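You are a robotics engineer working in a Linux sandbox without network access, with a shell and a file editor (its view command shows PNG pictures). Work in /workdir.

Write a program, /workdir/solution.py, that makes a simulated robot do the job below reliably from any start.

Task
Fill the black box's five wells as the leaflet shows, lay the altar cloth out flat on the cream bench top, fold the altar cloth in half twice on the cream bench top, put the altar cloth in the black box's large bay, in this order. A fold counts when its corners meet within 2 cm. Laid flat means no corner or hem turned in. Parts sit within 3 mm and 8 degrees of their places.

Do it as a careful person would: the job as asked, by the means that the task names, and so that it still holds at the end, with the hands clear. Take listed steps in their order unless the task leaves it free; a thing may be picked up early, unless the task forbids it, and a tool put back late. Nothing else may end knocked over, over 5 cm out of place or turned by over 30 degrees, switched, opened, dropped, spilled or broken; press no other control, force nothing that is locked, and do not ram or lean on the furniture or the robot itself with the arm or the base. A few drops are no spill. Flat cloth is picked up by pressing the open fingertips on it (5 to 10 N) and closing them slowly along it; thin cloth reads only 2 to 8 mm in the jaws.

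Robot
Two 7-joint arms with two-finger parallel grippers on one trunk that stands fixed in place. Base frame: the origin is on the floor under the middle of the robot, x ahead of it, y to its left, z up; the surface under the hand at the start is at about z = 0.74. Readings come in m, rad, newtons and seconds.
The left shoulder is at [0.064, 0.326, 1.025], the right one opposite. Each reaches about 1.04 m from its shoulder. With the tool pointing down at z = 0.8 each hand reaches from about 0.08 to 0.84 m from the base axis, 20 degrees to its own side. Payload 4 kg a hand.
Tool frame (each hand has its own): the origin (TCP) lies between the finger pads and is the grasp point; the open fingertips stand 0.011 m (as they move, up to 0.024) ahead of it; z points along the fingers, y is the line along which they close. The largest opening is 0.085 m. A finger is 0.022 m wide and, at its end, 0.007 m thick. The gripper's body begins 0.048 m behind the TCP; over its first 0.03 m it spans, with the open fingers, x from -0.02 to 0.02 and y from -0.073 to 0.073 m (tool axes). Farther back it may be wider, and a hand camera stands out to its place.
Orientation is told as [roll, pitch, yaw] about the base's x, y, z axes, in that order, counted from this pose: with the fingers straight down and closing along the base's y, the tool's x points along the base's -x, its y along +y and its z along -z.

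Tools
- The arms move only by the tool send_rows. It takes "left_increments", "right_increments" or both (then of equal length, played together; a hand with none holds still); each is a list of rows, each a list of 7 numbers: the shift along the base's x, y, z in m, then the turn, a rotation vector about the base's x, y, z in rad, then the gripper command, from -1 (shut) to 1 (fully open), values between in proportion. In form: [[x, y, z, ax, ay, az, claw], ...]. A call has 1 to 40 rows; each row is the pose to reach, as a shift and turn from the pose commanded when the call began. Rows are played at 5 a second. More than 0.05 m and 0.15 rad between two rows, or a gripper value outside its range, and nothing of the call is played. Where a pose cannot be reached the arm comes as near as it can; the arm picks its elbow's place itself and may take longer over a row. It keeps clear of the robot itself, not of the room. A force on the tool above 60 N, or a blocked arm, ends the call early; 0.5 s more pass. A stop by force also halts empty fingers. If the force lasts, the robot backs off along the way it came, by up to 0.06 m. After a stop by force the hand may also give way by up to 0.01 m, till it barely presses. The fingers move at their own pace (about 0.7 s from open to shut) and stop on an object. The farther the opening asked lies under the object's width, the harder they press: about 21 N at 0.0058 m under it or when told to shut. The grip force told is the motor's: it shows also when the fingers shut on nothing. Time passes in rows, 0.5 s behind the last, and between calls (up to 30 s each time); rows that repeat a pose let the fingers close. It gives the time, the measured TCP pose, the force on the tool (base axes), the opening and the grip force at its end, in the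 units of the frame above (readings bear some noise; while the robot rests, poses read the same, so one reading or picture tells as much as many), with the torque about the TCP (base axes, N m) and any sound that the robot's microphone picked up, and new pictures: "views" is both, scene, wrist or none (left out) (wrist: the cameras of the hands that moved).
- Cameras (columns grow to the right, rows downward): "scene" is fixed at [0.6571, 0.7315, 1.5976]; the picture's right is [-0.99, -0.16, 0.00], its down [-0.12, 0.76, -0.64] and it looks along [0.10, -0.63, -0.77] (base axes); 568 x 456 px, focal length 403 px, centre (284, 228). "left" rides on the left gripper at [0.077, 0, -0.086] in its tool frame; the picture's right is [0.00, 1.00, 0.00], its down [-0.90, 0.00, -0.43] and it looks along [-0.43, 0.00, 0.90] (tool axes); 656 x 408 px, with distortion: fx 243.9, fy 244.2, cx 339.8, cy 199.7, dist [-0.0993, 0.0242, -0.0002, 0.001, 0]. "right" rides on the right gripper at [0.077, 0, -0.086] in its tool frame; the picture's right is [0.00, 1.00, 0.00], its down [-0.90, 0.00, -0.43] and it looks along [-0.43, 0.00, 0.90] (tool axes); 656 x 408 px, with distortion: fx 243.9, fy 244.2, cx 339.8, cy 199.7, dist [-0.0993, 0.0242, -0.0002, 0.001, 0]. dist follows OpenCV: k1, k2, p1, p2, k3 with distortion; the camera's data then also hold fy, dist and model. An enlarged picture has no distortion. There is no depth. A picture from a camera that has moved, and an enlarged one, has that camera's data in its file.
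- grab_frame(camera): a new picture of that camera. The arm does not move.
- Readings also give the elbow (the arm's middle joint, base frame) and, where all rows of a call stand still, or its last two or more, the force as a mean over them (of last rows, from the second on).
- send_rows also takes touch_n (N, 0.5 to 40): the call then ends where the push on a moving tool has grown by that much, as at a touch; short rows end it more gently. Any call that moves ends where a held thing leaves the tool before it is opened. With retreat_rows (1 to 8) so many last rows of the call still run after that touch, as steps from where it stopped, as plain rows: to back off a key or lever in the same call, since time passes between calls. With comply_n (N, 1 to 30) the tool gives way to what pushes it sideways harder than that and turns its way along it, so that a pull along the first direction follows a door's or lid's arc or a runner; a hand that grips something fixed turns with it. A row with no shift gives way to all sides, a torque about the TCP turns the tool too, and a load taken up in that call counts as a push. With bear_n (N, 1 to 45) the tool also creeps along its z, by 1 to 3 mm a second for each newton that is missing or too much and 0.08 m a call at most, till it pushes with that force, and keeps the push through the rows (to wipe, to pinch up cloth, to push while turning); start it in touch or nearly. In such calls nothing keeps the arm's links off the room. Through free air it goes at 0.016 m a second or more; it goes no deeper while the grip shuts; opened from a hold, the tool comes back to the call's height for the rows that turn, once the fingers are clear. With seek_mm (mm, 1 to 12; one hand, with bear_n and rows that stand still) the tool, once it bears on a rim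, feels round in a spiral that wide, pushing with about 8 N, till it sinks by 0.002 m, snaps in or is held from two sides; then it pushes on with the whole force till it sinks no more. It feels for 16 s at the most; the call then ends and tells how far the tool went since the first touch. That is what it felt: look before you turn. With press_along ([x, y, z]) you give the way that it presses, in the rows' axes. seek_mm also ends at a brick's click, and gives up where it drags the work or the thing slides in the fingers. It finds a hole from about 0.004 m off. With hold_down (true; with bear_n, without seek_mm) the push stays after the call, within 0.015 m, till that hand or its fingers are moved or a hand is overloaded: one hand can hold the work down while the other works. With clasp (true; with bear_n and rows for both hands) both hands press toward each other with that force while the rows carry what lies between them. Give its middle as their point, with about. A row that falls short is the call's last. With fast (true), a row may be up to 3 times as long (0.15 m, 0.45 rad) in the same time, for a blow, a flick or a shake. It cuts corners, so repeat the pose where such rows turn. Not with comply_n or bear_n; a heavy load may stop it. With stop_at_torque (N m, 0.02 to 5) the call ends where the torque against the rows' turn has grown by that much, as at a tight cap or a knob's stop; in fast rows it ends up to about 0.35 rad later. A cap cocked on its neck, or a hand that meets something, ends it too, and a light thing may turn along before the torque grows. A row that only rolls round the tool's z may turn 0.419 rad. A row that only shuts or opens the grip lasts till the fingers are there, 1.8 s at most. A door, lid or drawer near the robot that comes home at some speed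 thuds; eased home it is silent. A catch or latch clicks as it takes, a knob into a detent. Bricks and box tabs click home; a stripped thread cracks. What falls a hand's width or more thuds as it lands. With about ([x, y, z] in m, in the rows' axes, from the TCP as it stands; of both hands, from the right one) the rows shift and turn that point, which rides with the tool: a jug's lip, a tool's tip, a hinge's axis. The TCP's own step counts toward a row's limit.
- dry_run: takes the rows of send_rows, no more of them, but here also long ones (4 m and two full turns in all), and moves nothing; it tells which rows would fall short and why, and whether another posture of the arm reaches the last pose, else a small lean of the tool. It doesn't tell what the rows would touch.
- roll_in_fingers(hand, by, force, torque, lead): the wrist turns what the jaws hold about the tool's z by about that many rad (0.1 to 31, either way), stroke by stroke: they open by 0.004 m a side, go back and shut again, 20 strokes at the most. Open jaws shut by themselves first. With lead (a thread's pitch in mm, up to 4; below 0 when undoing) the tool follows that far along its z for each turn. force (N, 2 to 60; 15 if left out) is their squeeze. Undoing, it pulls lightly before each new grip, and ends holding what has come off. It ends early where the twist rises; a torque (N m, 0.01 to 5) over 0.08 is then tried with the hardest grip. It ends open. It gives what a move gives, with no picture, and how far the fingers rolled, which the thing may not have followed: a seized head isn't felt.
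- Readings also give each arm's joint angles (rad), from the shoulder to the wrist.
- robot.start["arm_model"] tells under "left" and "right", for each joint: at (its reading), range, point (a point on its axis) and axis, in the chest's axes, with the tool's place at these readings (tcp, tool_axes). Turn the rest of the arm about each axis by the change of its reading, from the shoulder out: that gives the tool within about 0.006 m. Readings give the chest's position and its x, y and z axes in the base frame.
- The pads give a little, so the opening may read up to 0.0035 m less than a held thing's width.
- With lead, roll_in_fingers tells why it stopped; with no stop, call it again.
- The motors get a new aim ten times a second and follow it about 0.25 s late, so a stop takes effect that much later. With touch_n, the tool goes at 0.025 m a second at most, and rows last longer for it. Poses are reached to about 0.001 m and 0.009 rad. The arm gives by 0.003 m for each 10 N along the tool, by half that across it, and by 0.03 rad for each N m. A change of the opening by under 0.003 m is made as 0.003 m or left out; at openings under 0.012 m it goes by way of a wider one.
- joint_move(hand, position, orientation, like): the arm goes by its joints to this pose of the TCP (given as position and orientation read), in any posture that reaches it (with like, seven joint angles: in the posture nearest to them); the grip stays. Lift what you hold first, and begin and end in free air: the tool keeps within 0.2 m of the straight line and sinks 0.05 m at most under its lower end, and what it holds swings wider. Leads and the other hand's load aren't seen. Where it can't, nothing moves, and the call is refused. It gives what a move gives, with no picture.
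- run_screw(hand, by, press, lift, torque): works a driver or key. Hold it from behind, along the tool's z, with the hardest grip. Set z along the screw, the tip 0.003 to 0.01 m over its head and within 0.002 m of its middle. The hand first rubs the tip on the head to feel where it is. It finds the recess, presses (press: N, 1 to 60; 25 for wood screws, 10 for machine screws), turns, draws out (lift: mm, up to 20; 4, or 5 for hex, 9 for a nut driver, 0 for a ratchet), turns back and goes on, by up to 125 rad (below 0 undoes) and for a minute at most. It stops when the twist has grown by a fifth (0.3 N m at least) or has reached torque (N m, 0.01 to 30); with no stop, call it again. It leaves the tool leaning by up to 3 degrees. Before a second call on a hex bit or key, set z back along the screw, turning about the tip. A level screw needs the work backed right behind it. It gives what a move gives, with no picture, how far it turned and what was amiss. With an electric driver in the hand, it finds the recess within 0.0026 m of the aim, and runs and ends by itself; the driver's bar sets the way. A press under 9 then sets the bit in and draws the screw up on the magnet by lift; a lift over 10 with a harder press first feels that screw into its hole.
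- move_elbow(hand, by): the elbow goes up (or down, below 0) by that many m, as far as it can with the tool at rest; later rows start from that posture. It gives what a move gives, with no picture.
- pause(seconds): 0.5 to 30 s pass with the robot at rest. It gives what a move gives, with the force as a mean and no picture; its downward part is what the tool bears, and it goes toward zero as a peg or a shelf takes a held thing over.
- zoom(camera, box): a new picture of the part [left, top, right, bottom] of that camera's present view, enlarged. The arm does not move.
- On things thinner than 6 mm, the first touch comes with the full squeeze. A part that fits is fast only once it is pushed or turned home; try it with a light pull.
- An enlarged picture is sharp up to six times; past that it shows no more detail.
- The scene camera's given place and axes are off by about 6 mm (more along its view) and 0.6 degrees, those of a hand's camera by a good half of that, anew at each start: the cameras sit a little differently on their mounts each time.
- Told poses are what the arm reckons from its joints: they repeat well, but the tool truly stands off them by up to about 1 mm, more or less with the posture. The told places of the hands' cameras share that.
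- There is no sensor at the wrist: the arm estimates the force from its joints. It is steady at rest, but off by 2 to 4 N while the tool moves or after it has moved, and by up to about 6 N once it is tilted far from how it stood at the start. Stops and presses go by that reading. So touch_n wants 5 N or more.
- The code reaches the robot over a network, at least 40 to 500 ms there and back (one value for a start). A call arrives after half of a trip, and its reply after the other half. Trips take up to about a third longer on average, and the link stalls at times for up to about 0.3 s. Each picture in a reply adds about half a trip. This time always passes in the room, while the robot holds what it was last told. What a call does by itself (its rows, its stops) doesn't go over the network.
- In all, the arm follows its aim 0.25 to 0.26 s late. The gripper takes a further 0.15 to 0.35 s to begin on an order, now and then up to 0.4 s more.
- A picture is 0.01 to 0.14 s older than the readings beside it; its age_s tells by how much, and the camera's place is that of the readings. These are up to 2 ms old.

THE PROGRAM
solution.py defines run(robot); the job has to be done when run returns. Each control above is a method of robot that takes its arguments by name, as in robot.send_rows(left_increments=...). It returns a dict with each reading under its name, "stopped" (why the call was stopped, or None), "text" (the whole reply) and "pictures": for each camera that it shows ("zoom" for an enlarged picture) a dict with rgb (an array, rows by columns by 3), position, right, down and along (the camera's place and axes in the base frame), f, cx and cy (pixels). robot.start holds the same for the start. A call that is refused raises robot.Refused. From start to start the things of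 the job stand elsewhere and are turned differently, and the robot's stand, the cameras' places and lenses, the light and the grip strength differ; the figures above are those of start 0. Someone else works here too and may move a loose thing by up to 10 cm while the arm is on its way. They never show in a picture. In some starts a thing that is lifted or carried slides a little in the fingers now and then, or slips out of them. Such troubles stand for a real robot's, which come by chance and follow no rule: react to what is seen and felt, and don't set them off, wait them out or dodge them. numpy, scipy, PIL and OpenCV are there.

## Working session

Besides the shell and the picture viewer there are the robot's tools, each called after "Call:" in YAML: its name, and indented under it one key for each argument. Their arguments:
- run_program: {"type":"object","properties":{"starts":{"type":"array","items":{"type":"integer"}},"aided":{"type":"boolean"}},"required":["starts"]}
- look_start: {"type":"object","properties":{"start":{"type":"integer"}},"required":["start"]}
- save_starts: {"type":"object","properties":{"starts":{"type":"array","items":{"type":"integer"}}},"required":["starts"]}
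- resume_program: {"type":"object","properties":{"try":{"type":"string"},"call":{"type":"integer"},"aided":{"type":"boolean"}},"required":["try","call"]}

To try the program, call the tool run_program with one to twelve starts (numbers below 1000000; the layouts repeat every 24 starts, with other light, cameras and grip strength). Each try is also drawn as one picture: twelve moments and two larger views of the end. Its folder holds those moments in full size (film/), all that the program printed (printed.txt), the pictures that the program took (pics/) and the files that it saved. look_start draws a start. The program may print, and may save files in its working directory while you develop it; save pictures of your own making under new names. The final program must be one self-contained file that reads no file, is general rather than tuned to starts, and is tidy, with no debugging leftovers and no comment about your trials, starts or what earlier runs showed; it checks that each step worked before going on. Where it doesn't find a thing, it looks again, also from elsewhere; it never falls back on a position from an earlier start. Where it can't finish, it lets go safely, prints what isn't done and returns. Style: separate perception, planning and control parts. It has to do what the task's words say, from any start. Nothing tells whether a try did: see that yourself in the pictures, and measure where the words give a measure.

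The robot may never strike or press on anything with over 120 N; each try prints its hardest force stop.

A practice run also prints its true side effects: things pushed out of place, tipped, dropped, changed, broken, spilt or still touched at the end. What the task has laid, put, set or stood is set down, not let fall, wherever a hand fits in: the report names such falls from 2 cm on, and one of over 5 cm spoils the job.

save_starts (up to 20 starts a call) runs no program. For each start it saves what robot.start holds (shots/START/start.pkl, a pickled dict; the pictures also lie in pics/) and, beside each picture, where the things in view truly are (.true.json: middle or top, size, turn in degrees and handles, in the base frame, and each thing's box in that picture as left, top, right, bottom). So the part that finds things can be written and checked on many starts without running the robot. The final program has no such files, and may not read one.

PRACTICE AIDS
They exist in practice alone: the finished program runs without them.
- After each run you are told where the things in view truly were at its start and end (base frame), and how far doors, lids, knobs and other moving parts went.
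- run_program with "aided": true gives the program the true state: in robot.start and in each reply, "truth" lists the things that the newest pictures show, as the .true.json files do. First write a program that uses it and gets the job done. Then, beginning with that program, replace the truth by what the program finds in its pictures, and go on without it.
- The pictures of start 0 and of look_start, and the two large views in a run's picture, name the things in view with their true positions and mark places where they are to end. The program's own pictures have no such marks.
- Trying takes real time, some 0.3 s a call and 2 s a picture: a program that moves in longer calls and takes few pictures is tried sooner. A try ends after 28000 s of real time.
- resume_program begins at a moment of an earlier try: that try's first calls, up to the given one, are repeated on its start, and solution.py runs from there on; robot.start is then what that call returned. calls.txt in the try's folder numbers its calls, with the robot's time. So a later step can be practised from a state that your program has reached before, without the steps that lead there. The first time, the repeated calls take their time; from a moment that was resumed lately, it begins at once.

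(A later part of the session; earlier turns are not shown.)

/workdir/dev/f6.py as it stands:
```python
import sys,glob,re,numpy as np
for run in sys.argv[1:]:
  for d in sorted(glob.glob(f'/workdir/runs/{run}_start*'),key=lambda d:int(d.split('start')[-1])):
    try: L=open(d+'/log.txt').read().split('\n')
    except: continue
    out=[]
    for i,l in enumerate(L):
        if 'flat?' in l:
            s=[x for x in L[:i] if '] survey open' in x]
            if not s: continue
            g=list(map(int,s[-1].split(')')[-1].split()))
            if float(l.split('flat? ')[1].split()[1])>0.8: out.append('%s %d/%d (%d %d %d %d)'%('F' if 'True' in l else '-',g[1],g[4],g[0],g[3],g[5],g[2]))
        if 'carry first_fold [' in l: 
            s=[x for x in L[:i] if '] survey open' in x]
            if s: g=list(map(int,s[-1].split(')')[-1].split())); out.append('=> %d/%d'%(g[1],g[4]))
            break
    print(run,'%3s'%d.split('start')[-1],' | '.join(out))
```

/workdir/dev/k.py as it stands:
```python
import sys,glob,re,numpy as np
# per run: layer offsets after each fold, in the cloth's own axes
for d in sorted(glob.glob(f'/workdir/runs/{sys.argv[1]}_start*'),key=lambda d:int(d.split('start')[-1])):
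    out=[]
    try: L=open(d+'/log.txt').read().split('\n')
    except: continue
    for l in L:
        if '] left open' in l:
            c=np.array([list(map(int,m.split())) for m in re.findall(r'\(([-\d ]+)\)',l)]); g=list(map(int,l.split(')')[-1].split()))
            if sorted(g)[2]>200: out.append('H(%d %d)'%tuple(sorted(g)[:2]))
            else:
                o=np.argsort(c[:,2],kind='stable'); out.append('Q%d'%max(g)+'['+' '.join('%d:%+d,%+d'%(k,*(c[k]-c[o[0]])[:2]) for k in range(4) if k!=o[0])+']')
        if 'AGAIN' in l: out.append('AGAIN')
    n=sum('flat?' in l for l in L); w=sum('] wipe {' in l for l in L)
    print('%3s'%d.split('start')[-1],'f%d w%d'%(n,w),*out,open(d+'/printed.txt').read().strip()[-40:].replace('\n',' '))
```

```bash
cd /workdir; python3 dev/k.py 121; python3 dev/f6.py 121; python3 dev/f5.py 121 | head -14; cut -c1-260 runs/121_start172/log.txt; cat runs/121_start172/calls.txt | sed -n 35,75p | cut -c1-200
```

```text
 14 f3 w6 H(6 11) Q11[0:+4,-2 1:+11,+1 2:+4,-4] Q12[0:+3,-1 1:+7,-4 2:+3,+6] The job is done.
 16 f5 w7 H(5 11) Q11[0:-1,+0 1:+2,-8 2:+0,-8] Q9[0:+0,+1 1:-4,-1 2:-3,+4] The job is done.
119 f4 w6 H(7 10) Q14[0:+5,+8 2:-6,+1 3:+6,+4] Q17[0:+2,+0 1:-2,+9 2:-2,+15] The job is done.
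130 f4 w6 H(6 10) Q15[0:-8,+7 2:-5,-2 3:-5,+11] Q10[0:+0,+3 1:-1,-1 2:-4,+6] The job is done.
168 f5 w7 H(8 10) Q12[0:-9,-2 2:-9,-5 3:-5,+1] Q14[0:-1,+4 1:+2,+1 2:-5,+11] The job is done.
170 f3 w5 H(8 14) Q12[0:+3,+0 1:+4,-6 2:+9,-2] Q9[0:+0,-1 1:-3,+0 2:-1,+1] The job is done.
171 f4 w6 H(7 10) Q13[0:-7,+5 2:-7,-1 3:-3,+9] Q12[0:+1,+4 1:+1,+0 2:-1,+9] The job is done.
172 f0 w0 t once; fold it again; put it in the bay
173 f5 w7 H(6 10) Q12[0:-5,+5 2:-2,+0 3:-3,+10] Q11[0:-2,+2 1:-6,+1 2:-7,+6] The job is done.
175 f4 w6 H(4 11) Q10[0:-5,+6 2:-7,+2 3:-3,+8] Q16[0:+2,+4 1:-2,+5 2:-2,+14] The job is done.
177 f3 w5 H(8 12) Q16[0:+5,-5 1:+16,-1 2:+12,-8] Q9[0:-1,-1 1:+2,-6 2:-3,-1] The job is done.
180 f4 w6 H(4 10) Q9[0:-9,+1 2:-6,-1 3:-6,+4] Q11[0:+1,+4 1:+2,+0 2:+1,+9] The job is done.
121  14 F 447/438 (314 313 310 314) | => 444/433
121  16 - 427/414 (316 309 251 316) | F 437/449 (315 312 313 313) | F 451/437 (314 310 315 316) | => 443/434
121 119 F 447/431 (313 309 308 312) | F 438/448 (314 312 313 314) | => 435/439
121 130 F 450/433 (312 313 314 311) | F 445/448 (317 316 315 315) | => 439/439
121 168 - 414/436 (313 309 311 269) | F 449/436 (313 312 311 315) | F 442/447 (314 313 314 316) | => 436/438
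121 170 F 446/436 (314 312 306 314) | => 440/428
121 171 F 448/433 (313 310 312 312) | F 442/448 (316 314 314 315) | => 437/440
121 172 
121 173 - 446/430 (312 299 315 314) | F 436/448 (313 312 313 311) | F 448/444 (315 314 317 316) | => 441/437
121 175 F 446/434 (311 311 309 313) | F 438/448 (314 313 311 314) | => 433/440
121 177 F 451/436 (315 313 312 314) | => 443/427
121 180 F 450/433 (314 311 313 312) | F 442/448 (315 313 315 316) | => 439/442
121/14        26     26    -28    -13    -35     16      3    -13      0    -13     58      5     11
121/119      -21     -8      7    -13    -29     -3    -13     -6     -5     -5     16      1     14
121/130       -8      2      5      3      3      0     13     -2     -3     -3      0     -2     11
121/168      -11     -5      7     -6      0      6     16      0     -3     -1     -6     -2     11
121/170       23     26    -25     -6    -29     19    -10    -10     -1     -7     45      8     11
121/171      -14     -5     15      3     -6      9      0     -2     -4     -6    -13     -3     11
121/173       10      8     -3     -3    -19     -6    -16     -6      0     -6      3     -0     11
121/175      -22    -16     18     -6    -10      6      9     -1     -4     -4     -6     -2     10
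121/177       32     38    -26      6     16     16     32     -7     -2     -9     22      6     11
121/180      -14     -8     18      9     -6     16      9     -2     -3     -2     -6     -0     11
          shear0  shear   side   far0   farL   hemL   hemE   yfar  yhemL  yhemE    ROT     dy    top
mean        -0.1    5.7   -1.4   -2.6  -11.6    8.0    4.5   -5.0   -2.5   -5.5   11.3    0.8   11.2
sd          19.5   17.3   17.4    7.4   15.5    8.5   14.0    4.1    1.7    3.3   22.7    3.7    1.0
corr ROT    0.77   0.78  -0.89  -0.50  -0.58   0.46  -0.16  -0.96   0.62  -0.83   1.00   0.89   0.14
[ 26.0] calib 3 [0.0013, 0.0005, 0.0017, -0.0046, 0.0031, 0.0016] 0.0002
[ 26.0] noted {'voti': ([0.581, -0.312], np.True_, 0.0004), 'rose': ([0.673, -0.528], np.True_, 0.0003), 'jade': ([0.588, -0.254], np.True_, 0.0009), 'ince': ([0.59, -0.412], np.True_, 0.0003), 'moon': ([0.592, -0.185], np.True_, 0.0003)}
[ 31.6] inspect votive candle [0.5805, -0.312, 0.74] True -> ([0.581, -0.3117, 0.74], [0.0, 0.0, 1.0], 5e-05) TRUE [0.581, -0.311, 0.769] tilt 0 yaw -86.0 z [0.74, 0.798]
[ 35.1] take [0.0007, 0.0003, -0.0006] room 0.0127
[ 36.8] grip 0.0316
[ 46.5] insert 0 -0.0001 [-1.1, 0.2, 0.6] TRUE [0.83, -0.434, 0.781] tilt 0 yaw -106.0 z [0.752, 0.81]
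[ 48.8] SEATED votive candle [0.8296, -0.4333, 0.752] TRUE [0.83, -0.434, 0.781] tilt 0 yaw -106.0 z [0.752, 0.81]
[ 51.5] inspect moon oil bottle [0.592, -0.1853, 0.74] True -> ([0.5917, -0.1835, 0.74], [0.0, 0.0, 1.0], 0.00019) TRUE [0.592, -0.183, 0.779] tilt 0 yaw -70.0 z [0.74, 0.818]
[ 55.4] take [-0.0009, 0.0003, -0.0002] room 0.0144
[ 56.7] grip 0.0257
[ 66.7] insert 0 0.0003 [-1.9, -0.6, -1.3] TRUE [0.788, -0.431, 0.791] tilt 0 yaw -60.0 z [0.752, 0.83]
[ 68.9] SEATED moon oil bottle [0.7878, -0.4322, 0.752] TRUE [0.788, -0.431, 0.791] tilt 0 yaw -60.0 z [0.752, 0.83]
[ 70.6] inspect rose salt jar [0.6727, -0.5276, 0.74] True -> ([0.6729, -0.5276, 0.74], [0.0, 0.0, 1.0], 6e-05) TRUE [0.673, -0.526, 0.771] tilt 0 yaw -83.0 z [0.74, 0.802]
[ 74.3] take [0.0002, 0.0001, 0.0003] room 0.0371
[ 76.0] grip 0.0296
[ 83.5] insert 0 0.0001 [-2.2, 0.5, 1.0] TRUE [0.746, -0.43, 0.783] tilt 0 yaw -83.0 z [0.752, 0.814]
[ 85.7] SEATED rose salt jar [0.7468, -0.4297, 0.752] TRUE [0.746, -0.43, 0.783] tilt 0 yaw -83.0 z [0.752, 0.814]
[ 87.8] inspect jade point [0.5882, -0.254, 0.74] True -> ([0.5899, -0.256, 0.74], [0.0, 0.0, 1.0], 9e-05) TRUE [0.59, -0.255, 0.776] tilt 0 yaw -79.0 z [0.74, 0.812]
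[ 91.5] take [-0.0, 0.0008, -0.0003] room 0.0427
[ 92.7] grip 0.0242
[ 94.0] stop stopped in row 4 (right hand): the held thing left the tool; the commanded pose is now the measured one []
[ 94.0] LOST [0.6088, -0.3189, 0.8808]
[ 94.0] rest 1 [-0.529, 0.632, -0.688, 1.848, 0.651, 0.417, -0.23]
[ 98.4] noted {'ince': ([0.59, -0.412], np.True_, 0.0004)}
[100.3] noted {'ince': ([0.59, -0.411], np.True_, 0.0003)}
[103.6] BOX MOVED Frame(origin=([ 0.75543856, -0.29835117,  0.745     ]), yaw=(-1.6210758786707007)) Frame(origin=([ 0.75529519, -0.30064205,  0.745     ]), yaw=(-1.6238798818107385))
[103.6] noted {'ince': ([0.59, -0.41], np.True_, 0.0004)}
[107.5] noted {'ince': ([0.59, -0.41], np.True_, 0.0004)}
[110.5] noted {'ince': ([0.591, -0.413], np.True_, 0.0014)}
[112.5] noted {'ince': ([0.59, -0.411], np.True_, 0.0003)}
[116.2] BOX MOVED Frame(origin=([ 0.75491244, -0.29871334,  0.745     ]), yaw=(-1.6213135446482343)) Frame(origin=([ 0.75521311, -0.30086416,  0.745     ]), yaw=(-1.623032483394281))
[116.2] noted {'ince': ([0.59, -0.411], np.True_, 0.0003)}
[120.9] noted {'ince': ([0.59, -0.411], np.True_, 0.0003)}
[125.8] end open 0.33 top 0.812 (628 423 2) (646 275 1) (698 228 1) (849 380 1) 149 207 225 70 229 214
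[125.8] cpu 6.2043 real 196.2416
35 70.6 s send_rows
36 70.7 s zoom
37 72.3 s send_rows
38 74.3 s send_rows
39 76.0 s send_rows
40 77.7 s send_rows
41 77.7 s grab_frame
42 79.1 s send_rows
43 79.8 s send_rows
44 80.6 s send_rows
45 83.5 s send_rows
46 85.7 s send_rows
47 85.7 s grab_frame
48 87.8 s send_rows
49 87.8 s zoom
50 89.1 s send_rows
51 91.5 s send_rows
52 92.7 s send_rows
53 94.0 s send_rows
54 94.8 s send_rows
55 96.9 s joint_move
56 98.4 s send_rows
57 98.5 s grab_frame
58 100.3 s send_rows
59 100.3 s grab_frame
60 103.6 s send_rows
61 103.6 s grab_frame
62 107.5 s send_rows
63 107.6 s grab_frame
64 110.5 s send_rows
65 110.6 s grab_frame
66 112.5 s send_rows
67 112.5 s grab_frame
68 116.2 s send_rows
69 116.2 s grab_frame
70 120.9 s send_rows
71 120.9 s grab_frame
72 121.9 s send_rows
73 125.8 s send_rows
```

```bash
cd /workdir; cat src/h_wells.py; cat src/f_plan_kit.py
```

```text
# ======================================================================================
# Control: filling the wells
# ======================================================================================

class Wells:
    """Finds the box and the parts and seats these, with the hand that is nearer to the box."""

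    def __init__(self, arms, eyes, bench):
        self.arms, self.eyes, self.bench = arms, eyes, bench
        self.hand, self.box, self.overview = "right", None, None
        self.poses, self.seated = {}, set()

    # ---- looking

    def lookouts(self):
        """Pictures of the bench top from one place after another, the box's surroundings first."""
        lefts = (-0.3, 0.0, -0.55, 0.3, 0.55)
        if self.box:
            lefts = self.bench.local(self.box.origin)[1] + np.array([0.0, 0.2, -0.25, 0.45])
        for ahead, left in itertools.product((0.17, 0.08), lefts):
            target = self.bench.point(ahead, left, BENCH_Z)
            hand = self.hand if self.box else nearer_hand(target)
            facings = (self.bench.yaw, bearing(target - SHOULDER[hand]))
            pose = viewpoint(hand, target, 0.4, facings, ahead=0.2)
            if pose:
                self.hand = hand
                self.arms.travel(hand, *pose, OVER_PARTS, FULL_OPEN)
                self.overview = self.eyes.look(hand, rebalance=True)
                yield self.overview

    def prepare(self):
        """Find the box, calibrate the camera on its stars and note where the parts are."""
        for view in self.lookouts():
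            found = find_box(view)
            if found and self.calibrate(view, *found):
                self.note(self.eyes.view(self.hand, view.picture))
                return
        raise Failed("the box was not found")

    def calibrate(self, view, box, stars):
        sightings = [(view.picture, stars)]
        for swing in (1.2, -1.2):
            facings = [self.bench.yaw + swing * share for share in (1, 0.8, 0.6, 0.4, 0)]
            pose = viewpoint(self.hand, box.origin, 0.24, facings, ahead=0.1)
            if pose:
                self.arms.travel(self.hand, *pose, OVER_PARTS)
                view = self.eyes.look(self.hand)
                sightings += [(view.picture, found[1]) for found in [find_box(view)] if found]
        mount, misfit = fit_mount(sightings, box)
        log("calib", len(sightings), mount, misfit)  # DEV
        if len(sightings) < 3 or misfit > 0.0005:
            return False
        self.eyes.mount[self.hand] = mount
        return self.note_box(self.eyes.view(self.hand, view.picture))

    def note_box(self, view):
        found = find_box(view, self.box)
        if found:
            self.box and span(self.box.origin, found[0].origin) > 0.002 and log("BOX MOVED", self.box, found[0])  # DEV
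            self.box = found[0]
        return bool(found)

    def find_box_again(self):
        """A new picture that shows the box."""
        for view in self.lookouts():
            if self.note_box(view):
                return view
        raise Failed("the box was not found")

    def sightings(self, view, part, near, allowed=0.0012):
        """The likely poses of the part on the bench's front half, the best first."""
        allowed += 0.7 * view.pixel_size(at_height(near, BENCH_Z + 0.04))
        return [pose for pose in find_part(view, part, near, self.box)
                if pose.misfit < allowed and -0.01 < self.bench.local(pose.along(0.03))[0] < 0.4
                and not any(span(pose.foot, well_of(self.box, other)) < 0.012 for other in self.seated)]

    def note(self, view):
        """Note where the picture shows the parts that are still to be seated."""
        middle = view.on_level(view.centre, BENCH_Z)
        for part in set(PARTS) - self.seated:
            for pose in self.sightings(view, part, middle)[:1]:
                self.poses[part] = pose
        log("noted", {p.name[:4]: (q.foot[:2].round(3).tolist(), q.upright, round(q.misfit, 4)) for p, q in self.poses.items()})  # DEV

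    def obstacles(self, but=None):
        poses = {**self.poses, **{part: Pose(well_of(self.box, part), np.eye(3)) for part in self.seated}}
        return obstacle_points(self.box, {part: pose for part, pose in poses.items() if part != but})

    def leads(self, part):
        if part in self.poses:
            yield self.poses.pop(part)
        for view in self.lookouts():
            self.note_box(view)
            self.note(view)
            self.poses.pop(part, None)
            yield from self.sightings(view, part, view.on_level(view.centre, BENCH_Z))[:3]

    def locate(self, part):
        """The part's pose, as seen from close by just now."""
        for lead in self.leads(part):
            for _ in range(3):
                pose = self.inspect_standing(part, lead) if lead.upright else self.inspect_fallen(part, lead)
                log("inspect", part.name, lead.foot, lead.upright, "->", pose and (pose.foot.round(4).tolist(), pose.axes[:, 2].round(2).tolist(), round(pose.misfit, 5)), tell(self.arms, part))  # DEV
                if pose and pose.upright == lead.upright and span(pose.along(0.03), lead.along(0.03)) < 0.012:
                    return pose
                lead = pose or self.second_guess(part, lead)
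                if not lead:
                    break
        raise Failed(f"the {part.name} was not found")

    def second_guess(self, part, lead):
        """Where else the part may be, by a new picture: at the same place the other way up, or elsewhere."""
        view = self.eyes.look(self.hand)
        self.note_box(view)
        poses = [pose for pose in self.sightings(view, part, lead.foot, allowed=0.004)
                 if pose.upright != lead.upright and span(pose.along(0.03), lead.along(0.03)) < 0.05]
        poses += [pose for pose in self.sightings(view, part, lead.foot) if span(pose.foot, lead.foot) > 0.012]
        return min(poses, key=lambda pose: pose.misfit - 0.001 * (pose.upright != lead.upright), default=None)

    def inspect_standing(self, part, lead):
        grasp = plan_standing_grasp(self.hand, self.box, part, lead, self.obstacles(part))
        if not grasp:
            return None
        hover = at_height(grasp.at, lead.foot[2] + 0.122) - 0.012 * unit(at_height(grasp.axes[:, 0], 0))
        self.arms.travel(self.hand, hover, grasp.axes, max(hover[2], OVER_PARTS - 0.01), 0.06)
        view = self.eyes.close_up(self.hand, lead.along(part.height), 0.035)
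        poses = find_part(view, part, lead.foot, self.box, fallen=False)
        return poses[0] if poses and poses[0].misfit < 0.0007 else None

    def inspect_fallen(self, part, lead):
        middle, views = lead.along(part.height / 2), []
        outward = bearing(middle - SHOULDER[self.hand])
        above = viewpoint(self.hand, middle, 0.24, (outward,), ahead=0.1)
        for shift in (0.09, -0.09, 0.0) if above else ():
            at = above[0] + shift * heading(outward + PI / 2)
            if spare_reach(self.hand, at, above[1]) > 0:
                self.arms.travel(self.hand, at, above[1], OVER_PARTS, FULL_OPEN)
                views.insert(0, self.eyes.close_up(self.hand, middle, 0.06))
        pose = find_fallen(views, part, middle, self.box)
        return pose if pose and abs(pose.axes[2, 2]) < 0.8 else None

    # ---- handling

    def holds(self, part):
        return self.arms.opening(self.hand) > part.width - 0.008

    def take(self, part, pose, grasp):
        """Shut the fingers on the part. Returns its pose in the tool's frame, or None with the hand back up."""
        arms, hand = self.arms, self.hand
        top = max(pose.along(part.height)[2], pose.foot[2] + part.width / 2, BOX_TOP)
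        above = at_height(grasp.at, top + 0.027)
        arms.travel(hand, above, grasp.axes, max(above[2], min(arms.place(hand)[2], OVER_PARTS - 0.015)), grasp.opening)
        arms.go(hand, Step(grasp.at, grasp.axes), touch_n=8)
        log("take", arms.place(hand) - grasp.at, "room", grasp.room)  # DEV
        if np.linalg.norm(arms.place(hand) - grasp.at) < 0.007:
            arms.go(hand, Step(opening=0.0))
            log("grip", arms.opening(hand))  # DEV
            if abs(arms.opening(hand) - (grasp.opening - JAW_PLAY)) < 0.007:
                held = pose.held_at(arms.place(hand), arms.axes(hand))
                held.foot[1] -= held.along(part.height / 2)[1]
                return held
        self.let_go(grasp.opening)
        return None

    def let_go(self, opening, back=0.0):
        arms, hand = self.arms, self.hand
        clear = arms.place(hand) - back * unit(at_height(arms.axes(hand)[:, 0], 0) + 1e-6) + 0.3 * back * UP
        arms.go(hand, Step(opening=opening), Step(), Step(), Step(clear), Step(at_height(clear, OVER_PARTS)))

    def put_on_bench(self, part, held, upright):
        """Stand the held part on a free spot, or lay it there so that it can be stood up."""
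        arms, hand = self.arms, self.hand
        opening = min(FULL_OPEN, arms.opening(hand) + JAW_PLAY + 0.004)
        grid = self.bench.grid(np.arange(0.09, 0.25, 0.03), np.arange(-0.6, 0.6, 0.03), BENCH_Z).reshape(-1, 3)
        spots = [spot for spot in grid if is_bare(self.overview, spot)]
        goal = plan_set_down(hand, self.box, part, held, held.carried_to(arms.place(hand), arms.axes(hand)),
                             upright, spots, self.obstacles(part))
        if not goal:
            raise Failed(f"there is no free spot for the {part.name}")
        at, axes = goal
        log("put on bench", upright, at, axes[:, 2])  # DEV
        arms.travel(hand, at + SLIDE_ROOM * UP, axes, OVER_PARTS + SLIDE_ROOM)
        if self.holds(part):
            arms.go(hand, Step(at - 0.015 * UP, axes), touch_n=7)
            log("touch", arms.place(hand) - at, arms.reading["right_joint angles"], tell(arms, part))  # DEV
            self.poses[part] = held.carried_to(at_height(arms.place(hand), at[2]), arms.axes(hand))
        self.let_go(opening, back=0.05 if axes[2, 2] > -0.6 else 0.0)

    def stand_up(self, part, pose):
        grasp = plan_lying_grasp(self.hand, part, pose, self.obstacles(part))
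        if not grasp:
            raise Failed(f"the {part.name} lies out of reach")
        held = self.take(part, pose, grasp)
        if held:
            self.put_on_bench(part, held, upright=grasp.raises)

    def carry(self, part, held, axes, spot, rise=0.0, then=()):
        """Bring the held part's foot over the spot, high enough to go on over the spots `then`."""
        arms, hand = self.arms, self.hand
        route = [arms.place(hand) + arms.axes(hand) @ held.foot, spot, *then]
        at = at_height(spot, carry_lift(route, self.obstacles(part)) + rise) - axes @ held.foot
        arms.travel(hand, at, axes, at[2])
        self.holds(part) or log("LOST", arms.place(hand))  # DEV
        return self.holds(part)

    def lower(self, held, axes, spot, rim):
        """Lower the held part until it touches, and tell how far above the spot its foot then is."""
        arms, hand = self.arms, self.hand
        home = spot - axes @ held.foot
        over = home + UP * (rim - spot[2] + SLIDE_ROOM)
        if arms.go(hand, Step(at_height(home, arms.place(hand)[2]), axes), Step(over)):
            arms.settle(hand, over, axes)
            arms.go(hand, Step(home - 0.006 * UP, axes), touch_n=7)
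        return arms.place(hand)[2] - home[2]

    def is_wedged(self):
        """Whether the box comes along when the held part is raised a little. If so, both are set back."""
        low, before = self.arms.place(self.hand), self.eyes.look(self.hand)
        self.arms.go(self.hand, Step(low + 0.04 * UP, rows=4), Step())
        if not rides_along(before, self.eyes.look(self.hand)):
            return False
        self.arms.go(self.hand, Step(low - 0.008 * UP), touch_n=9)
        return True

    def seat(self, part, held):
        """Carry the held part to its well and lower it in. True if it has gone to the bottom."""
        arms, hand = self.arms, self.hand
        lean = np.arccos(-arms.axes(hand)[2, 2])

        def seating_axes():
            return tool(seating_facing(hand, self.box, part, lean) or self.box.yaw + PI / 2, lean)

        for attempt in range(3):
            near_end = -np.sign(seating_axes()[:, 0] @ heading(self.box.yaw + PI / 2))
            for inward, rise in ((0.0, 0.0), (0.06, 0.08), (0.13, 0.15)):
                before = self.box.point(WELL_ROW, part.well + 0.04 * near_end, 0)
                if not self.carry(part, held, seating_axes(), self.box.point(WELL_ROW - inward, 0.09 * near_end, 0),
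                                  rise, [before]):
                    return False
                if self.note_box(self.eyes.look(hand)):
                    break
            axes = seating_axes()
            if attempt:
                floor, before = self.box.point(0.04, 0, EMBLEM_Z), self.box.point(0.08, part.well, 0)
                self.carry(part, held, axes, floor)
                held.foot = held.foot - axes.T @ UP * self.lower(held, axes, floor, EMBLEM_Z)
                log("gauged", held.foot, tell(arms, part))  # DEV
                self.carry(part, held, axes, before, 0.02)
            short = self.lower(held, axes, well_of(self.box, part), BOX_TOP)
            log("insert", attempt, short, arms.force(hand), tell(arms, part))  # DEV
            if attempt and 0.006 < short < 0.024 and self.holds(part):
                level = arms.place(hand)[2]
                arms.go(hand, Step(rows=2), bear_n=9, seek_mm=4, press_along=[0, 0, -1])
                short += arms.place(hand)[2] - level
                log("seek", short, tell(arms, part))  # DEV
            if not self.holds(part):
                return False
            if -0.005 < short < 0.006 or self.is_wedged():
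                self.let_go(part.width + JAW_PLAY)
                return True
        self.put_on_bench(part, held, upright=True)
        return False

    def is_seated(self, part):
        view = self.eyes.look(self.hand)
        self.note_box(view)
        return shows_in_well(view, self.box, part)

    def place(self, part):
        for attempt in range(8):
            if attempt or self.arms.is_flipped(self.hand):
                log("rest", attempt, self.arms.reading[self.hand + "_joint angles"])  # DEV
                self.arms.rest(self.hand)
            pose = self.locate(part)
            if not pose.upright:
                self.stand_up(part, pose)
                continue
            grasp = plan_standing_grasp(self.hand, self.box, part, pose, self.obstacles(part))
            held = grasp and self.take(part, pose, grasp)
            if held and self.seat(part, held) and self.is_seated(part):
                self.seated.add(part)
                log("SEATED", part.name, well_of(self.box, part), tell(self.arms, part))  # DEV
                return
        raise Failed(f"the {part.name} would not go into its well")

    def check(self, view):
        """Note which parts the picture shows in their wells."""
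        self.seated = {part for part in PARTS if shows_in_well(view, self.box, part)}
        log("check", [p.name for p in self.seated])  # DEV

    def fill(self):
        self.prepare()
        for _ in range(3):
            for part in PARTS:
                if part not in self.seated:
                    self.place(part)
            self.check(self.find_box_again())
            if len(self.seated) == len(PARTS):
                return
        raise Failed("the parts do not stay in their wells")


# ======================================================================================
# Planning: the parts
# ======================================================================================

GRIP_HEIGHT = 0.051  # of the TCP above a standing part's foot
JAW_PLAY = 0.012
OVER_PARTS = 0.875   # a TCP at this height passes over all parts
SLIDE_ROOM = 0.025   # kept under a carried part, which may slide down in the fingers
TIP_AHEAD = 0.022    # of the fingertips before the TCP when nearly shut


@dataclass
class Grasp:
    at: np.ndarray
    axes: np.ndarray
    opening: float
    room: float = 0.0
    raises: bool = False  # whether more lean stands the part up


def obstacle_points(box, poses):
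    """Points on the box's rim and on the parts {part: pose}."""
    top = box.grid(np.linspace(-BOX_HALF, BOX_END, 54), np.linspace(-BOX_HALF, BOX_HALF, 44), BOX_TOP).reshape(-1, 3)
    rim = top[np.abs(box.local(top)).max(1) > BAY_HALF - 0.001]
    points = [rim, rim - 0.012 * UP]
    for part, pose in poses.items():
        hull = Look((), tuple((part.width / 2, z) for z in np.linspace(0, part.height, 8)), sides=12)
        points.append(pose.foot + hull.outline @ pose.axes.T)
    return np.vstack(points)


def hand_room(at, axes, opening, points):
    """The least gap between the points and the fingers, their links, the gripper's body and its camera."""
    local = (points - at) @ axes
    local[:, 1] = np.abs(local[:, 1])
    half = opening / 2
    blocks = np.array([[(-0.011, half, -0.005), (0.011, half + 0.009, TIP_AHEAD)],
                       [(-0.014, half, -0.025), (0.014, half + 0.017, -0.005)],
                       [(-0.02, half, -0.048), (0.02, half + 0.032, -0.025)],
                       [(-0.038, 0, -0.3), (0.038, 0.07, -0.06)],
                       [(0.04, 0, -0.12), (0.1, 0.025, -0.07)]])
    beyond = np.maximum(blocks[:, :1] - local, local - blocks[:, 1:])
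    return float((np.linalg.norm(np.maximum(beyond, 0), axis=-1) + np.minimum(beyond.max(-1), 0)).min())


def reaches(hand, at, axes, margin=0.005):
    """Whether the hand gets to the pose from above."""
    return min(spare_reach(hand, at, axes), spare_reach(hand, at_height(at, OVER_PARTS), axes)) > margin


def grip_point(foot, facing, lean):
    """Where the TCP is when the pads' ends hold a part that stands on `foot`."""
    return foot + GRIP_HEIGHT * UP - 0.016 * np.sin(lean) * heading(facing)


def seating_facing(hand, box, part, lean):
    """The facing at the well that keeps the fingers out of the row and a prism's faces in line; or None."""
    row = box.yaw + PI / 2
    facings = [row + side * PI / 6 for side in (-1, 1, -5, 5)] if part.prism else [row, row + PI]
    spares = {facing: min(spare_reach(hand, grip_point(well_of(box, part, z), facing, lean), tool(facing, lean))
                          for z in (WELL_FLOOR, OVER_PARTS - GRIP_HEIGHT + 0.015)) for facing in facings}
    facing = max(spares, key=lambda f: min(spares[f], 0.05) - 0.01 * abs(wrap(f)))
    return facing if spares[facing] > 0.008 else None


def plan_standing_grasp(hand, box, part, pose, points):
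    """A grasp of a standing part that is clear of the points and leans as little as the way to its well allows."""
    for lean in np.arange(PLUMB_LEAN, 1.1, 0.05):
        seat = seating_facing(hand, box, part, lean)
        if seat is None:
            continue
        first, step = (bearing(pose.axes[:, 0]), PI / 3) if part.prism else (seat, PI / 18)
        options = []
        for facing in first + np.arange(round(2 * PI / step)) * step:
            grasp = Grasp(grip_point(pose.foot, facing, lean), tool(facing, lean), part.width + JAW_PLAY)
            if reaches(hand, grasp.at, grasp.axes):
                grasp.room = hand_room(grasp.at, grasp.axes, grasp.opening, points)
                options.append((min(grasp.room, 0.012) - 0.003 * abs(wrap(facing - seat)), grasp))
        if options:
            return max(options, key=lambda option: option[0])[1]
    return None


def plan_lying_grasp(hand, part, pose, points, margin=0.005):
    """A grasp of a fallen part. The best kind faces its top, so that raising the hand's lean stands it up."""
    way, options = bearing(pose.axes[:, 2]), []
    kinds = [(0.0, lean, height, 0.02 - 0.004 * lean) for lean in (-0.45, -0.3, -0.15) for height in (0.044, 0.038)]
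    kinds += [(swing, lean, part.height / 2, 0.002 * np.cos(swing) ** 2 - 0.002 * abs(lean))
              for swing in (0.0, PI, PI / 2, -PI / 2) for lean in (0.0, 0.3, 0.6, -0.3)]
    for swing, lean, height, merit in kinds:
        axes, middle = tool(way + swing, lean), pose.along(height)
        tips = middle - UP * (part.width / 2 - 0.003 - 0.011 * abs(np.sin(lean)))
        at = tips - TIP_AHEAD * axes[:, 2] + 0.008 * np.sin(lean) * heading(way + swing)
        opening = min(FULL_OPEN, (part.width if np.cos(swing) ** 2 > 0.5 else part.height) + JAW_PLAY)
        if reaches(hand, at, axes, margin):
            room = hand_room(at, axes, opening, points)
            options.append((min(room, 0.002) * 10 + merit, Grasp(at, axes, opening, room, merit > 0.01)))
    return max(options, key=lambda option: option[0])[1] if options else None


def plan_set_down(hand, box, part, held, now, upright, spots, points):
    """The TCP pose that stands or lays the held part on the nearest of the spots where it can be taken again.
    `held` is the part's pose in the tool's frame and `now` in the base frame."""
    closing = now.axes @ held.axes[1]
    raised = Rotation.align_vectors([UP, closing], [now.axes[:, 2], closing], weights=[100, 1])[0].as_matrix()
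    for spot in sorted(spots, key=lambda spot: span(spot, now.foot)):
        if np.linalg.norm((points - spot)[:, :2], axis=1).min() < 0.075:
            continue
        for yaw in bearing(spot - SHOULDER[hand]) + np.array([-0.35, 0.35, -0.7, 0.7, -1.1, 1.1, -1.5, 1.5]):
            if upright:
                pose = Pose(spot, turn(UP * (yaw - bearing(closing) - PI / 2)) @ raised @ now.axes)
            else:
                axes = turn(UP * (yaw - bearing(now.axes[:, 2]))) @ now.axes
                pose = Pose(spot + UP * part.width / 2 - 0.03 * axes[:, 2], axes)
            axes = pose.axes @ held.axes.T
            at = pose.foot - axes @ held.foot
            if (reaches(hand, at, axes, 0.015) and np.linalg.norm(wrist_offset(hand, at, axes)) > 0.36
                    and min(hand_room(at - back * axes[:, 2], axes, 0.05, points) for back in (0, 0.06)) > 0.012):
                again = (plan_standing_grasp(hand, box, part, pose, points) if upright
                         else plan_lying_grasp(hand, part, pose, points, margin=0.025))
                if again and (upright or again.raises):
                    return at, axes
    return None


def carry_lift(route, points):
    """The height at which a held part's foot passes the points along this route."""
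    way = np.vstack([np.linspace(a, b, 20) for a, b in zip(route, route[1:])])
    near = np.linalg.norm(points[:, None, :2] - way[:, :2], axis=-1).min(1) < 0.06
    return max([BOX_TOP, *points[near, 2]]) + SLIDE_ROOM
```

View /workdir/runs/121_start172/film.png

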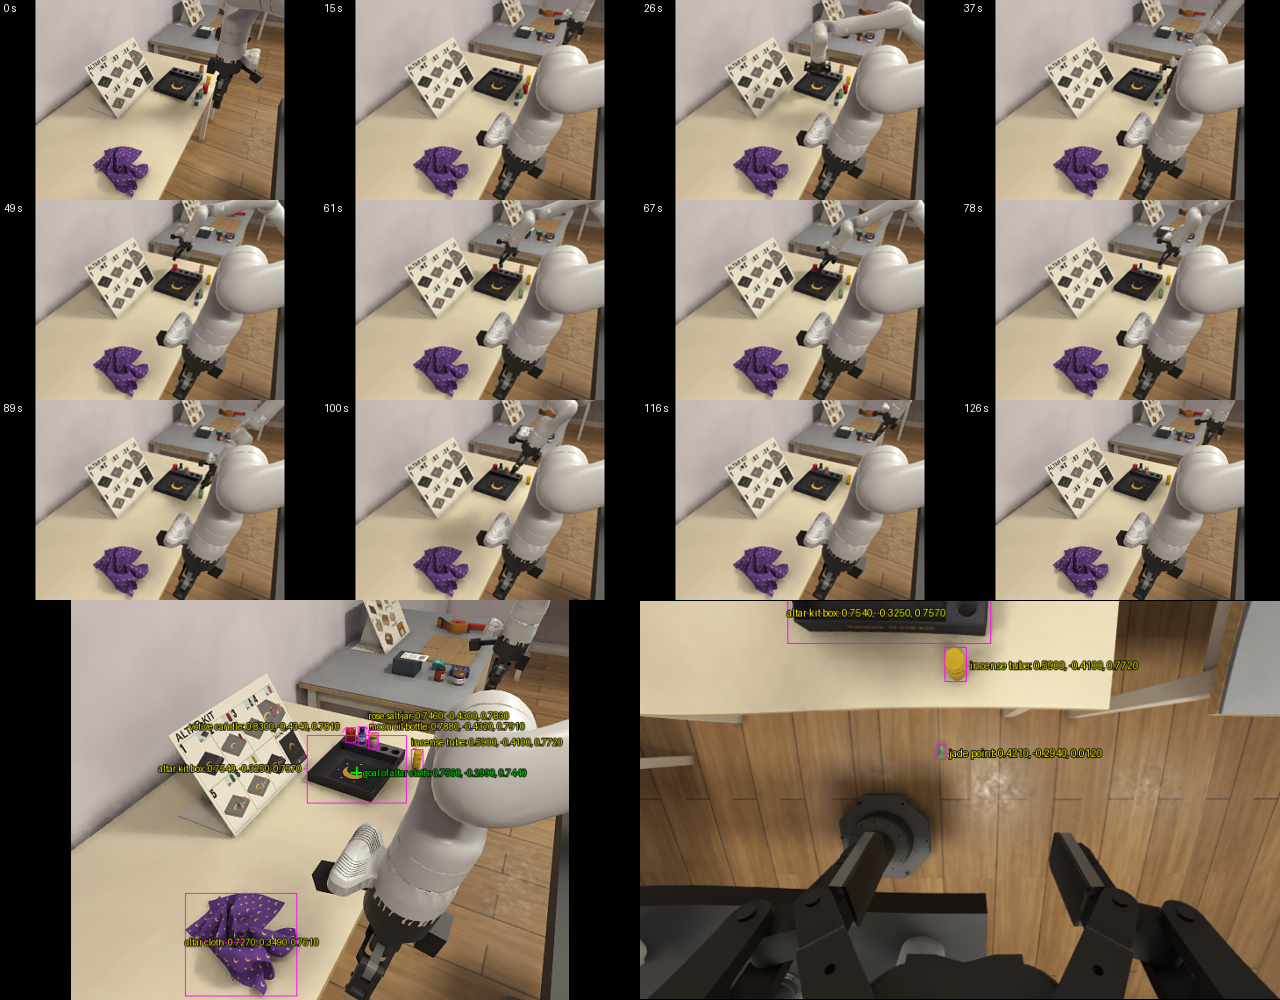

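```bash
cd /workdir; ls runs | wc -l; grep -l "LOST\|left the tool" runs/*/log.txt | wc -l; for f in $(grep -l "left the tool" runs/*/log.txt | sort -t/ -k2 -n); do echo "== $f"; grep -B4 -A4 "left the tool" $f | grep "inspect\|LOST\|left the tool\|grip\|noted" | cut -c1-190 | head -12; done 2>&1 | head -150; grep -l "SEATED" runs/*/log.txt | wc -l
```

```text
266
42
== runs/099_start1/log.txt
[447.7] stop stopped in row 17 (right hand): the held thing left the tool; the commanded pose is now the measured one []
== runs/099_start14/log.txt
[179.6] stop stopped in row 17 (left hand): the held thing left the tool; the commanded pose is now the measured one []
[360.1] stop stopped in row 9 (right hand): the held thing left the tool; the commanded pose is now the measured one []
== runs/099_start17/log.txt
[462.7] stop stopped in row 17 (right hand): the held thing left the tool; the commanded pose is now the measured one []
== runs/099_start22/log.txt
[337.7] stop stopped in row 17 (left hand): the held thing left the tool; the commanded pose is now the measured one []
== runs/099_start4/log.txt
[269.5] stop stopped in row 3 (left hand): the held thing left the tool; the commanded pose is now the measured one []
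== runs/100_start0/log.txt
[322.1] stop stopped in row 3 (left hand): the held thing left the tool; the commanded pose is now the measured one []
== runs/100_start10/log.txt
[283.4] stop stopped in row 3 (left hand): the held thing left the tool; the commanded pose is now the measured one []
== runs/100_start5/log.txt
[227.7] stop stopped in row 3 (left hand): the held thing left the tool; the commanded pose is now the measured one []
[287.2] stop stopped in row 3 (left hand): the held thing left the tool; the commanded pose is now the measured one []
== runs/101_start10/log.txt
[272.6] stop stopped in row 3 (left hand): the held thing left the tool; the commanded pose is now the measured one []
== runs/101_start2/log.txt
[304.7] stop stopped in row 3 (left hand): the held thing left the tool; the commanded pose is now the measured one []
== runs/101_start21/log.txt
[272.6] stop stopped in row 3 (left hand): the held thing left the tool; the commanded pose is now the measured one []
== runs/101_start33/log.txt
[304.9] stop stopped in row 3 (left hand): the held thing left the tool; the commanded pose is now the measured one []
== runs/101_start35/log.txt
[112.7] inspect jade point [0.5969, -0.4265, 0.74] True -> ([0.5974, -0.4248, 0.74], [0.0, 0.0, 1.0], 0.00022) TRUE [0.598, -0.425, 0.776] tilt 0 yaw -93.0 z [0.74, 0.812]
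[118.0] grip 0.024
[119.4] stop stopped in row 4 (right hand): the held thing left the tool; the commanded pose is now the measured one []
[119.4] LOST [0.612, -0.4218, 0.8821]
[121.9] noted {'ince': ([0.543, -0.469], np.True_, 0.0005), 'jade': ([0.588, -0.426], np.False_, 0.0007)}
[127.4] inspect jade point [0.5876, -0.4264, 0.752] False -> ([0.5874, -0.4257, 0.752], [-0.98, -0.21, 0.03], 0.00025) TRUE [0.553, -0.434, 0.752] tilt 90 yaw -78.0 z [0.734, 0.77]
[200.9] inspect incense tube [0.5431, -0.469, 0.74] True -> ([0.5432, -0.4677, 0.74], [0.0, 0.0, 1.0], 7e-05) TRUE [0.544, -0.468, 0.772] tilt 0 yaw -76.0 z [0.74, 0.805]
[206.2] grip 0.0252
[208.4] stop stopped in row 6 (right hand): the held thing left the tool; the commanded pose is now the measured one []
[208.4] LOST [0.6737, -0.4358, 0.9006]
[210.2] noted {'ince': ([0.643, -0.444], np.True_, 0.0007)}
[212.8] inspect incense tube [0.6433, -0.4441, 0.74] True -> ([0.6427, -0.443, 0.74], [0.0, 0.0, 1.0], 0.00011) TRUE [0.643, -0.444, 0.772] tilt 0 yaw -73.0 z [0.74, 0.805]
== runs/101_start42/log.txt
[300.7] stop stopped in row 3 (left hand): the held thing left the tool; the commanded pose is now the measured one []
== runs/107_start4/log.txt
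[245.0] stop stopped in row 3 (left hand): the held thing left the tool; the commanded pose is now the measured one []
[307.1] stop stopped in row 3 (left hand): the held thing left the tool; the commanded pose is now the measured one []
== runs/107_start6/log.txt
[ 69.8] inspect rose salt jar [0.6458, -0.4856, 0.74] True -> ([0.646, -0.486, 0.74], [0.0, 0.0, 1.0], 4e-05) TRUE [0.648, -0.486, 0.771] tilt 0 yaw -102.0 z [0.74, 0.802]
[ 75.4] grip 0.0297
[ 76.7] stop stopped in row 4 (right hand): the held thing left the tool; the commanded pose is now the measured one []
[ 76.7] LOST [0.6221, -0.4174, 0.8503]
[ 79.3] noted {'ince': ([0.562, -0.458], np.True_, 0.0003), 'jade': ([0.561, -0.32], np.True_, 0.0008), 'rose': ([0.637, -0.496], np.False_, 0.0005)}
[ 87.4] inspect rose salt jar [0.6371, -0.4965, 0.755] False -> ([0.6369, -0.497, 0.7559], [-0.56, -0.83, -0.0], 0.00027) TRUE [0.621, -0.523, 0.755] tilt 90 yaw -34.0 z [0.736, 0.775]
[328.1] stop stopped in row 3 (left hand): the held thing left the tool; the commanded pose is now the measured one []
== runs/113_start11/log.txt
[ 69.2] inspect rose salt jar [0.6767, -0.5992, 0.74] True -> ([0.6767, -0.6003, 0.74], [0.0, 0.0, 1.0], 6e-05) TRUE [0.679, -0.601, 0.771] tilt 0 yaw -96.0 z [0.74, 0.802]
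[ 75.1] grip 0.0296
[ 76.9] stop stopped in row 5 (right hand): the held thing left the tool; the commanded pose is now the measured one []
[ 76.9] LOST [0.6749, -0.482, 0.8505]
[ 79.0] noted {'ince': ([0.541, -0.468], np.True_, 0.0003), 'jade': ([0.596, -0.425], np.True_, 0.0007), 'rose': ([0.667, -0.513], np.False_, 0.0006)}
[ 84.5] inspect rose salt jar [0.6675, -0.5127, 0.755] False -> ([0.6675, -0.5123, 0.7559], [-0.31, 0.95, 0.02], 0.00041) TRUE [0.66, -0.483, 0.755] tilt 90 yaw -162.0 z [0.735, 0.776]
[300.1] stop stopped in row 3 (left hand): the held thing left the tool; the commanded pose is now the measured one []
[357.6] stop stopped in row 3 (left hand): the held thing left the tool; the commanded pose is now the measured one []
== runs/113_start14/log.txt
[299.9] stop stopped in row 3 (left hand): the held thing left the tool; the commanded pose is now the measured one []
== runs/114_start2/log.txt
[292.2] stop stopped in row 3 (left hand): the held thing left the tool; the commanded pose is now the measured one []
== runs/114_start6/log.txt
[236.3] stop stopped in row 3 (left hand): the held thing left the tool; the commanded pose is now the measured one []
[295.5] stop stopped in row 3 (left hand): the held thing left the tool; the commanded pose is now the measured one []
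== runs/114_start8/log.txt
[101.4] inspect jade point [0.5461, -0.2111, 0.74] True -> ([0.5473, -0.2148, 0.74], [0.0, 0.0, 1.0], 9e-05) TRUE [0.549, -0.215, 0.776] tilt 0 yaw -67.0 z [0.74, 0.812]
[108.5] grip 0.024
[110.3] stop stopped in row 3 (right hand): the held thing left the tool; the commanded pose is now the measured one []
[110.3] LOST [0.5521, -0.2465, 0.8809]
[111.9] noted {'ince': ([0.541, -0.345], np.True_, 0.0004), 'jade': ([0.542, -0.22], np.True_, 0.0008)}
[115.1] inspect jade point [0.5418, -0.22, 0.74] True -> ([0.5429, -0.2217, 0.74], [0.0, 0.0, 1.0], 7e-05) TRUE [0.544, -0.222, 0.776] tilt 0 yaw -84.0 z [0.74, 0.812]
== runs/115_start26/log.txt
[322.1] stop stopped in row 3 (left hand): the held thing left the tool; the commanded pose is now the measured one []
[483.8] stop stopped in row 3 (left hand): the held thing left the tool; the commanded pose is now the measured one []
== runs/115_start28/log.txt
[241.6] stop stopped in row 3 (left hand): the held thing left the tool; the commanded pose is now the measured one []
[569.6] stop stopped in row 3 (left hand): the held thing left the tool; the commanded pose is now the measured one []
== runs/115_start36/log.txt
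[340.0] stop stopped in row 10 (left hand): the held thing left the tool; the commanded pose is now the measured one []
== runs/115_start37/log.txt
[266.2] stop stopped in row 15 (right hand): the held thing left the tool; the commanded pose is now the measured one []
[494.6] stop stopped in row 5 (left hand): the held thing left the tool; the commanded pose is now the measured one []
== runs/115_start38/log.txt
[553.8] stop stopped in row 3 (right hand): the held thing left the tool; the commanded pose is now the measured one []
== runs/115_start45/log.txt
[492.9] stop stopped in row 6 (right hand): the held thing left the tool; the commanded pose is now the measured one []
[588.1] stop stopped in row 6 (left hand): the held thing left the tool; the commanded pose is now the measured one []
== runs/115_start64/log.txt
[486.1] stop stopped in row 23 (right hand): the held thing left the tool; the commanded pose is now the measured one []
[511.6] stop stopped in row 3 (right hand): the held thing left the tool; the commanded pose is now the measured one []
== runs/115_start66/log.txt
[255.1] stop stopped in row 3 (right hand): the held thing left the tool; the commanded pose is now the measured one []
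[312.5] stop stopped in row 16 (left hand): the held thing left the tool; the commanded pose is now the measured one []
== runs/115_start71/log.txt
[339.4] stop stopped in row 6 (left hand): the held thing left the tool; the commanded pose is now the measured one []
== runs/117_start130/log.txt
[ 25.6] noted {'rose': ([0.708, -0.552], np.True_, 0.0002), 'moon': ([0.613, -0.132], np.True_, 0.0004), 'voti': ([0.596, -0.269], np.True_, 0.0003), 'jade': ([0.718, -0.137], np.True_, 0.00
[ 29.2] inspect votive candle [0.5962, -0.2693, 0.74] True -> ([0.5961, -0.2701, 0.74], [0.0, 0.0, 1.0], 8e-05) TRUE [0.596, -0.27, 0.769] tilt 0 yaw -90.0 z [0.74, 0.798]
[ 34.2] grip 0.0317
[ 35.7] stop stopped in row 4 (right hand): the held thing left the tool; the commanded pose is now the measured one []
[ 35.7] LOST [0.6082, -0.3235, 0.8805]
[ 36.9] noted {'rose': ([0.708, -0.552], np.True_, 0.0003), 'moon': ([0.613, -0.132], np.True_, 0.0005), 'jade': ([0.718, -0.136], np.True_, 0.0004), 'ince': ([0.576, -0.345], np.True_, 0.00
[ 39.6] inspect votive candle [0.5902, -0.2722, 0.74] True -> ([0.5905, -0.2735, 0.74], [0.0, 0.0, 1.0], 8e-05) TRUE [0.59, -0.273, 0.769] tilt 0 yaw -90.0 z [0.74, 0.798]
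[ 93.7] inspect jade point [0.7176, -0.1364, 0.74] True -> ([0.7168, -0.1379, 0.74], [0.0, 0.0, 1.0], 6e-05) TRUE [0.716, -0.137, 0.776] tilt 0 yaw -77.0 z [0.74, 0.812]
[ 99.0] grip 0.024
[101.3] stop stopped in row 8 (right hand): the held thing left the tool; the commanded pose is now the measured one []
[101.3] LOST [0.6664, -0.3767, 0.8503]
[103.4] noted {'ince': ([0.576, -0.345], np.True_, 0.0003), 'jade': ([0.691, -0.29], np.True_, 0.0007)}
== runs/117_start134/log.txt
[ 60.3] inspect moon oil bottle [0.5857, -0.147, 0.74] True -> ([0.5854, -0.1455, 0.74], [0.0, 0.0, 1.0], 0.00018) TRUE [0.587, -0.146, 0.779] tilt 0 yaw -82.0 z [0.74, 0.818]
[ 67.2] grip 0.0256
[ 69.0] stop stopped in row 4 (right hand): the held thing left the tool; the commanded pose is now the measured one []
[ 69.0] LOST [0.5933, -0.179, 0.8882]
[ 70.7] noted {'jade': ([0.597, -0.273], np.True_, 0.0013), 'ince': ([0.718, -0.508], np.True_, 0.0004), 'rose': ([0.693, -0.414], np.True_, 0.0003), 'moon': ([0.581, -0.147], np.True_, 0.00
[ 74.0] inspect moon oil bottle [0.5807, -0.1473, 0.74] True -> ([0.5804, -0.1474, 0.74], [0.0, 0.0, 1.0], 0.00014) TRUE [0.582, -0.148, 0.779] tilt 0 yaw -75.0 z [0.74, 0.818]
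== runs/117_start28/log.txt
[266.4] stop stopped in row 3 (left hand): the held thing left the tool; the commanded pose is now the measured one []
[330.3] stop stopped in row 3 (left hand): the held thing left the tool; the commanded pose is now the measured one []
== runs/120_start145/log.txt
[ 82.7] inspect jade point [0.5991, -0.1474, 0.74] True -> ([0.6, -0.1482, 0.74], [0.0, 0.0, 1.0], 0.0001) TRUE [0.601, -0.149, 0.776] tilt 0 yaw -100.0 z [0.74, 0.812]
[ 89.2] grip 0.0239
[ 90.9] stop stopped in row 6 (right hand): the held thing left the tool; the commanded pose is now the measured one []
[ 90.9] LOST [0.6462, -0.3016, 0.8506]
[ 96.5] noted {'ince': ([0.604, -0.386], np.True_, 0.0003), 'jade': ([0.621, -0.216], np.True_, 0.0007)}
[ 99.9] inspect jade point [0.6213, -0.2157, 0.74] True -> ([0.6214, -0.2172, 0.74], [0.0, 0.0, 1.0], 0.00026) TRUE [0.623, -0.217, 0.776] tilt 0 yaw -106.0 z [0.74, 0.812]
[104.8] grip 0.0239
[106.2] stop stopped in row 5 (right hand): the held thing left the tool; the commanded pose is now the measured one []
[106.2] LOST [0.6466, -0.3083, 0.8497]
[112.1] noted {'ince': ([0.604, -0.386], np.True_, 0.0003)}
[114.2] noted {'ince': ([0.605, -0.386], np.True_, 0.0002), 'jade': ([0.63, -0.211], np.False_, 0.0013)}
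== runs/120_start155/log.txt
[314.4] stop stopped in row 3 (left hand): the held thing left the tool; the commanded pose is now the measured one []
== runs/120_start37/log.txt
[330.0] stop stopped in row 3 (left hand): the held thing left the tool; the commanded pose is now the measured one []
== runs/121_start119/log.txt
[257.2] stop stopped in row 3 (left hand): the held thing left the tool; the commanded pose is now the measured one []
== runs/121_start130/log.txt
[ 67.6] inspect rose salt jar [0.7082, -0.5524, 0.74] True -> ([0.7088, -0.5528, 0.74], [0.0, 0.0, 1.0], 5e-05) TRUE [0.709, -0.553, 0.771] tilt 0 yaw -118.0 z [0.74, 0.802]
[ 73.3] grip 0.0296
[ 75.0] stop stopped in row 5 (right hand): the held thing left the tool; the commanded pose is now the measured one []
[ 75.0] LOST [0.6601, -0.458, 0.8504]
[ 80.4] noted {'jade': ([0.717, -0.136], np.True_, 0.0005), 'ince': ([0.576, -0.345], np.True_, 0.0003), 'rose': ([0.689, -0.504], np.True_, 0.0002)}
[ 84.6] inspect rose salt jar [0.6893, -0.5035, 0.74] True -> ([0.6914, -0.5044, 0.74], [0.0, 0.0, 1.0], 6e-05) TRUE [0.69, -0.504, 0.771] tilt 0 yaw -129.0 z [0.74, 0.802]
== runs/121_start172/log.txt
[ 87.8] inspect jade point [0.5882, -0.254, 0.74] True -> ([0.5899, -0.256, 0.74], [0.0, 0.0, 1.0], 9e-05) TRUE [0.59, -0.255, 0.776] tilt 0 yaw -79.0 z [0.74, 0.812]
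[ 92.7] grip 0.0242
120
```

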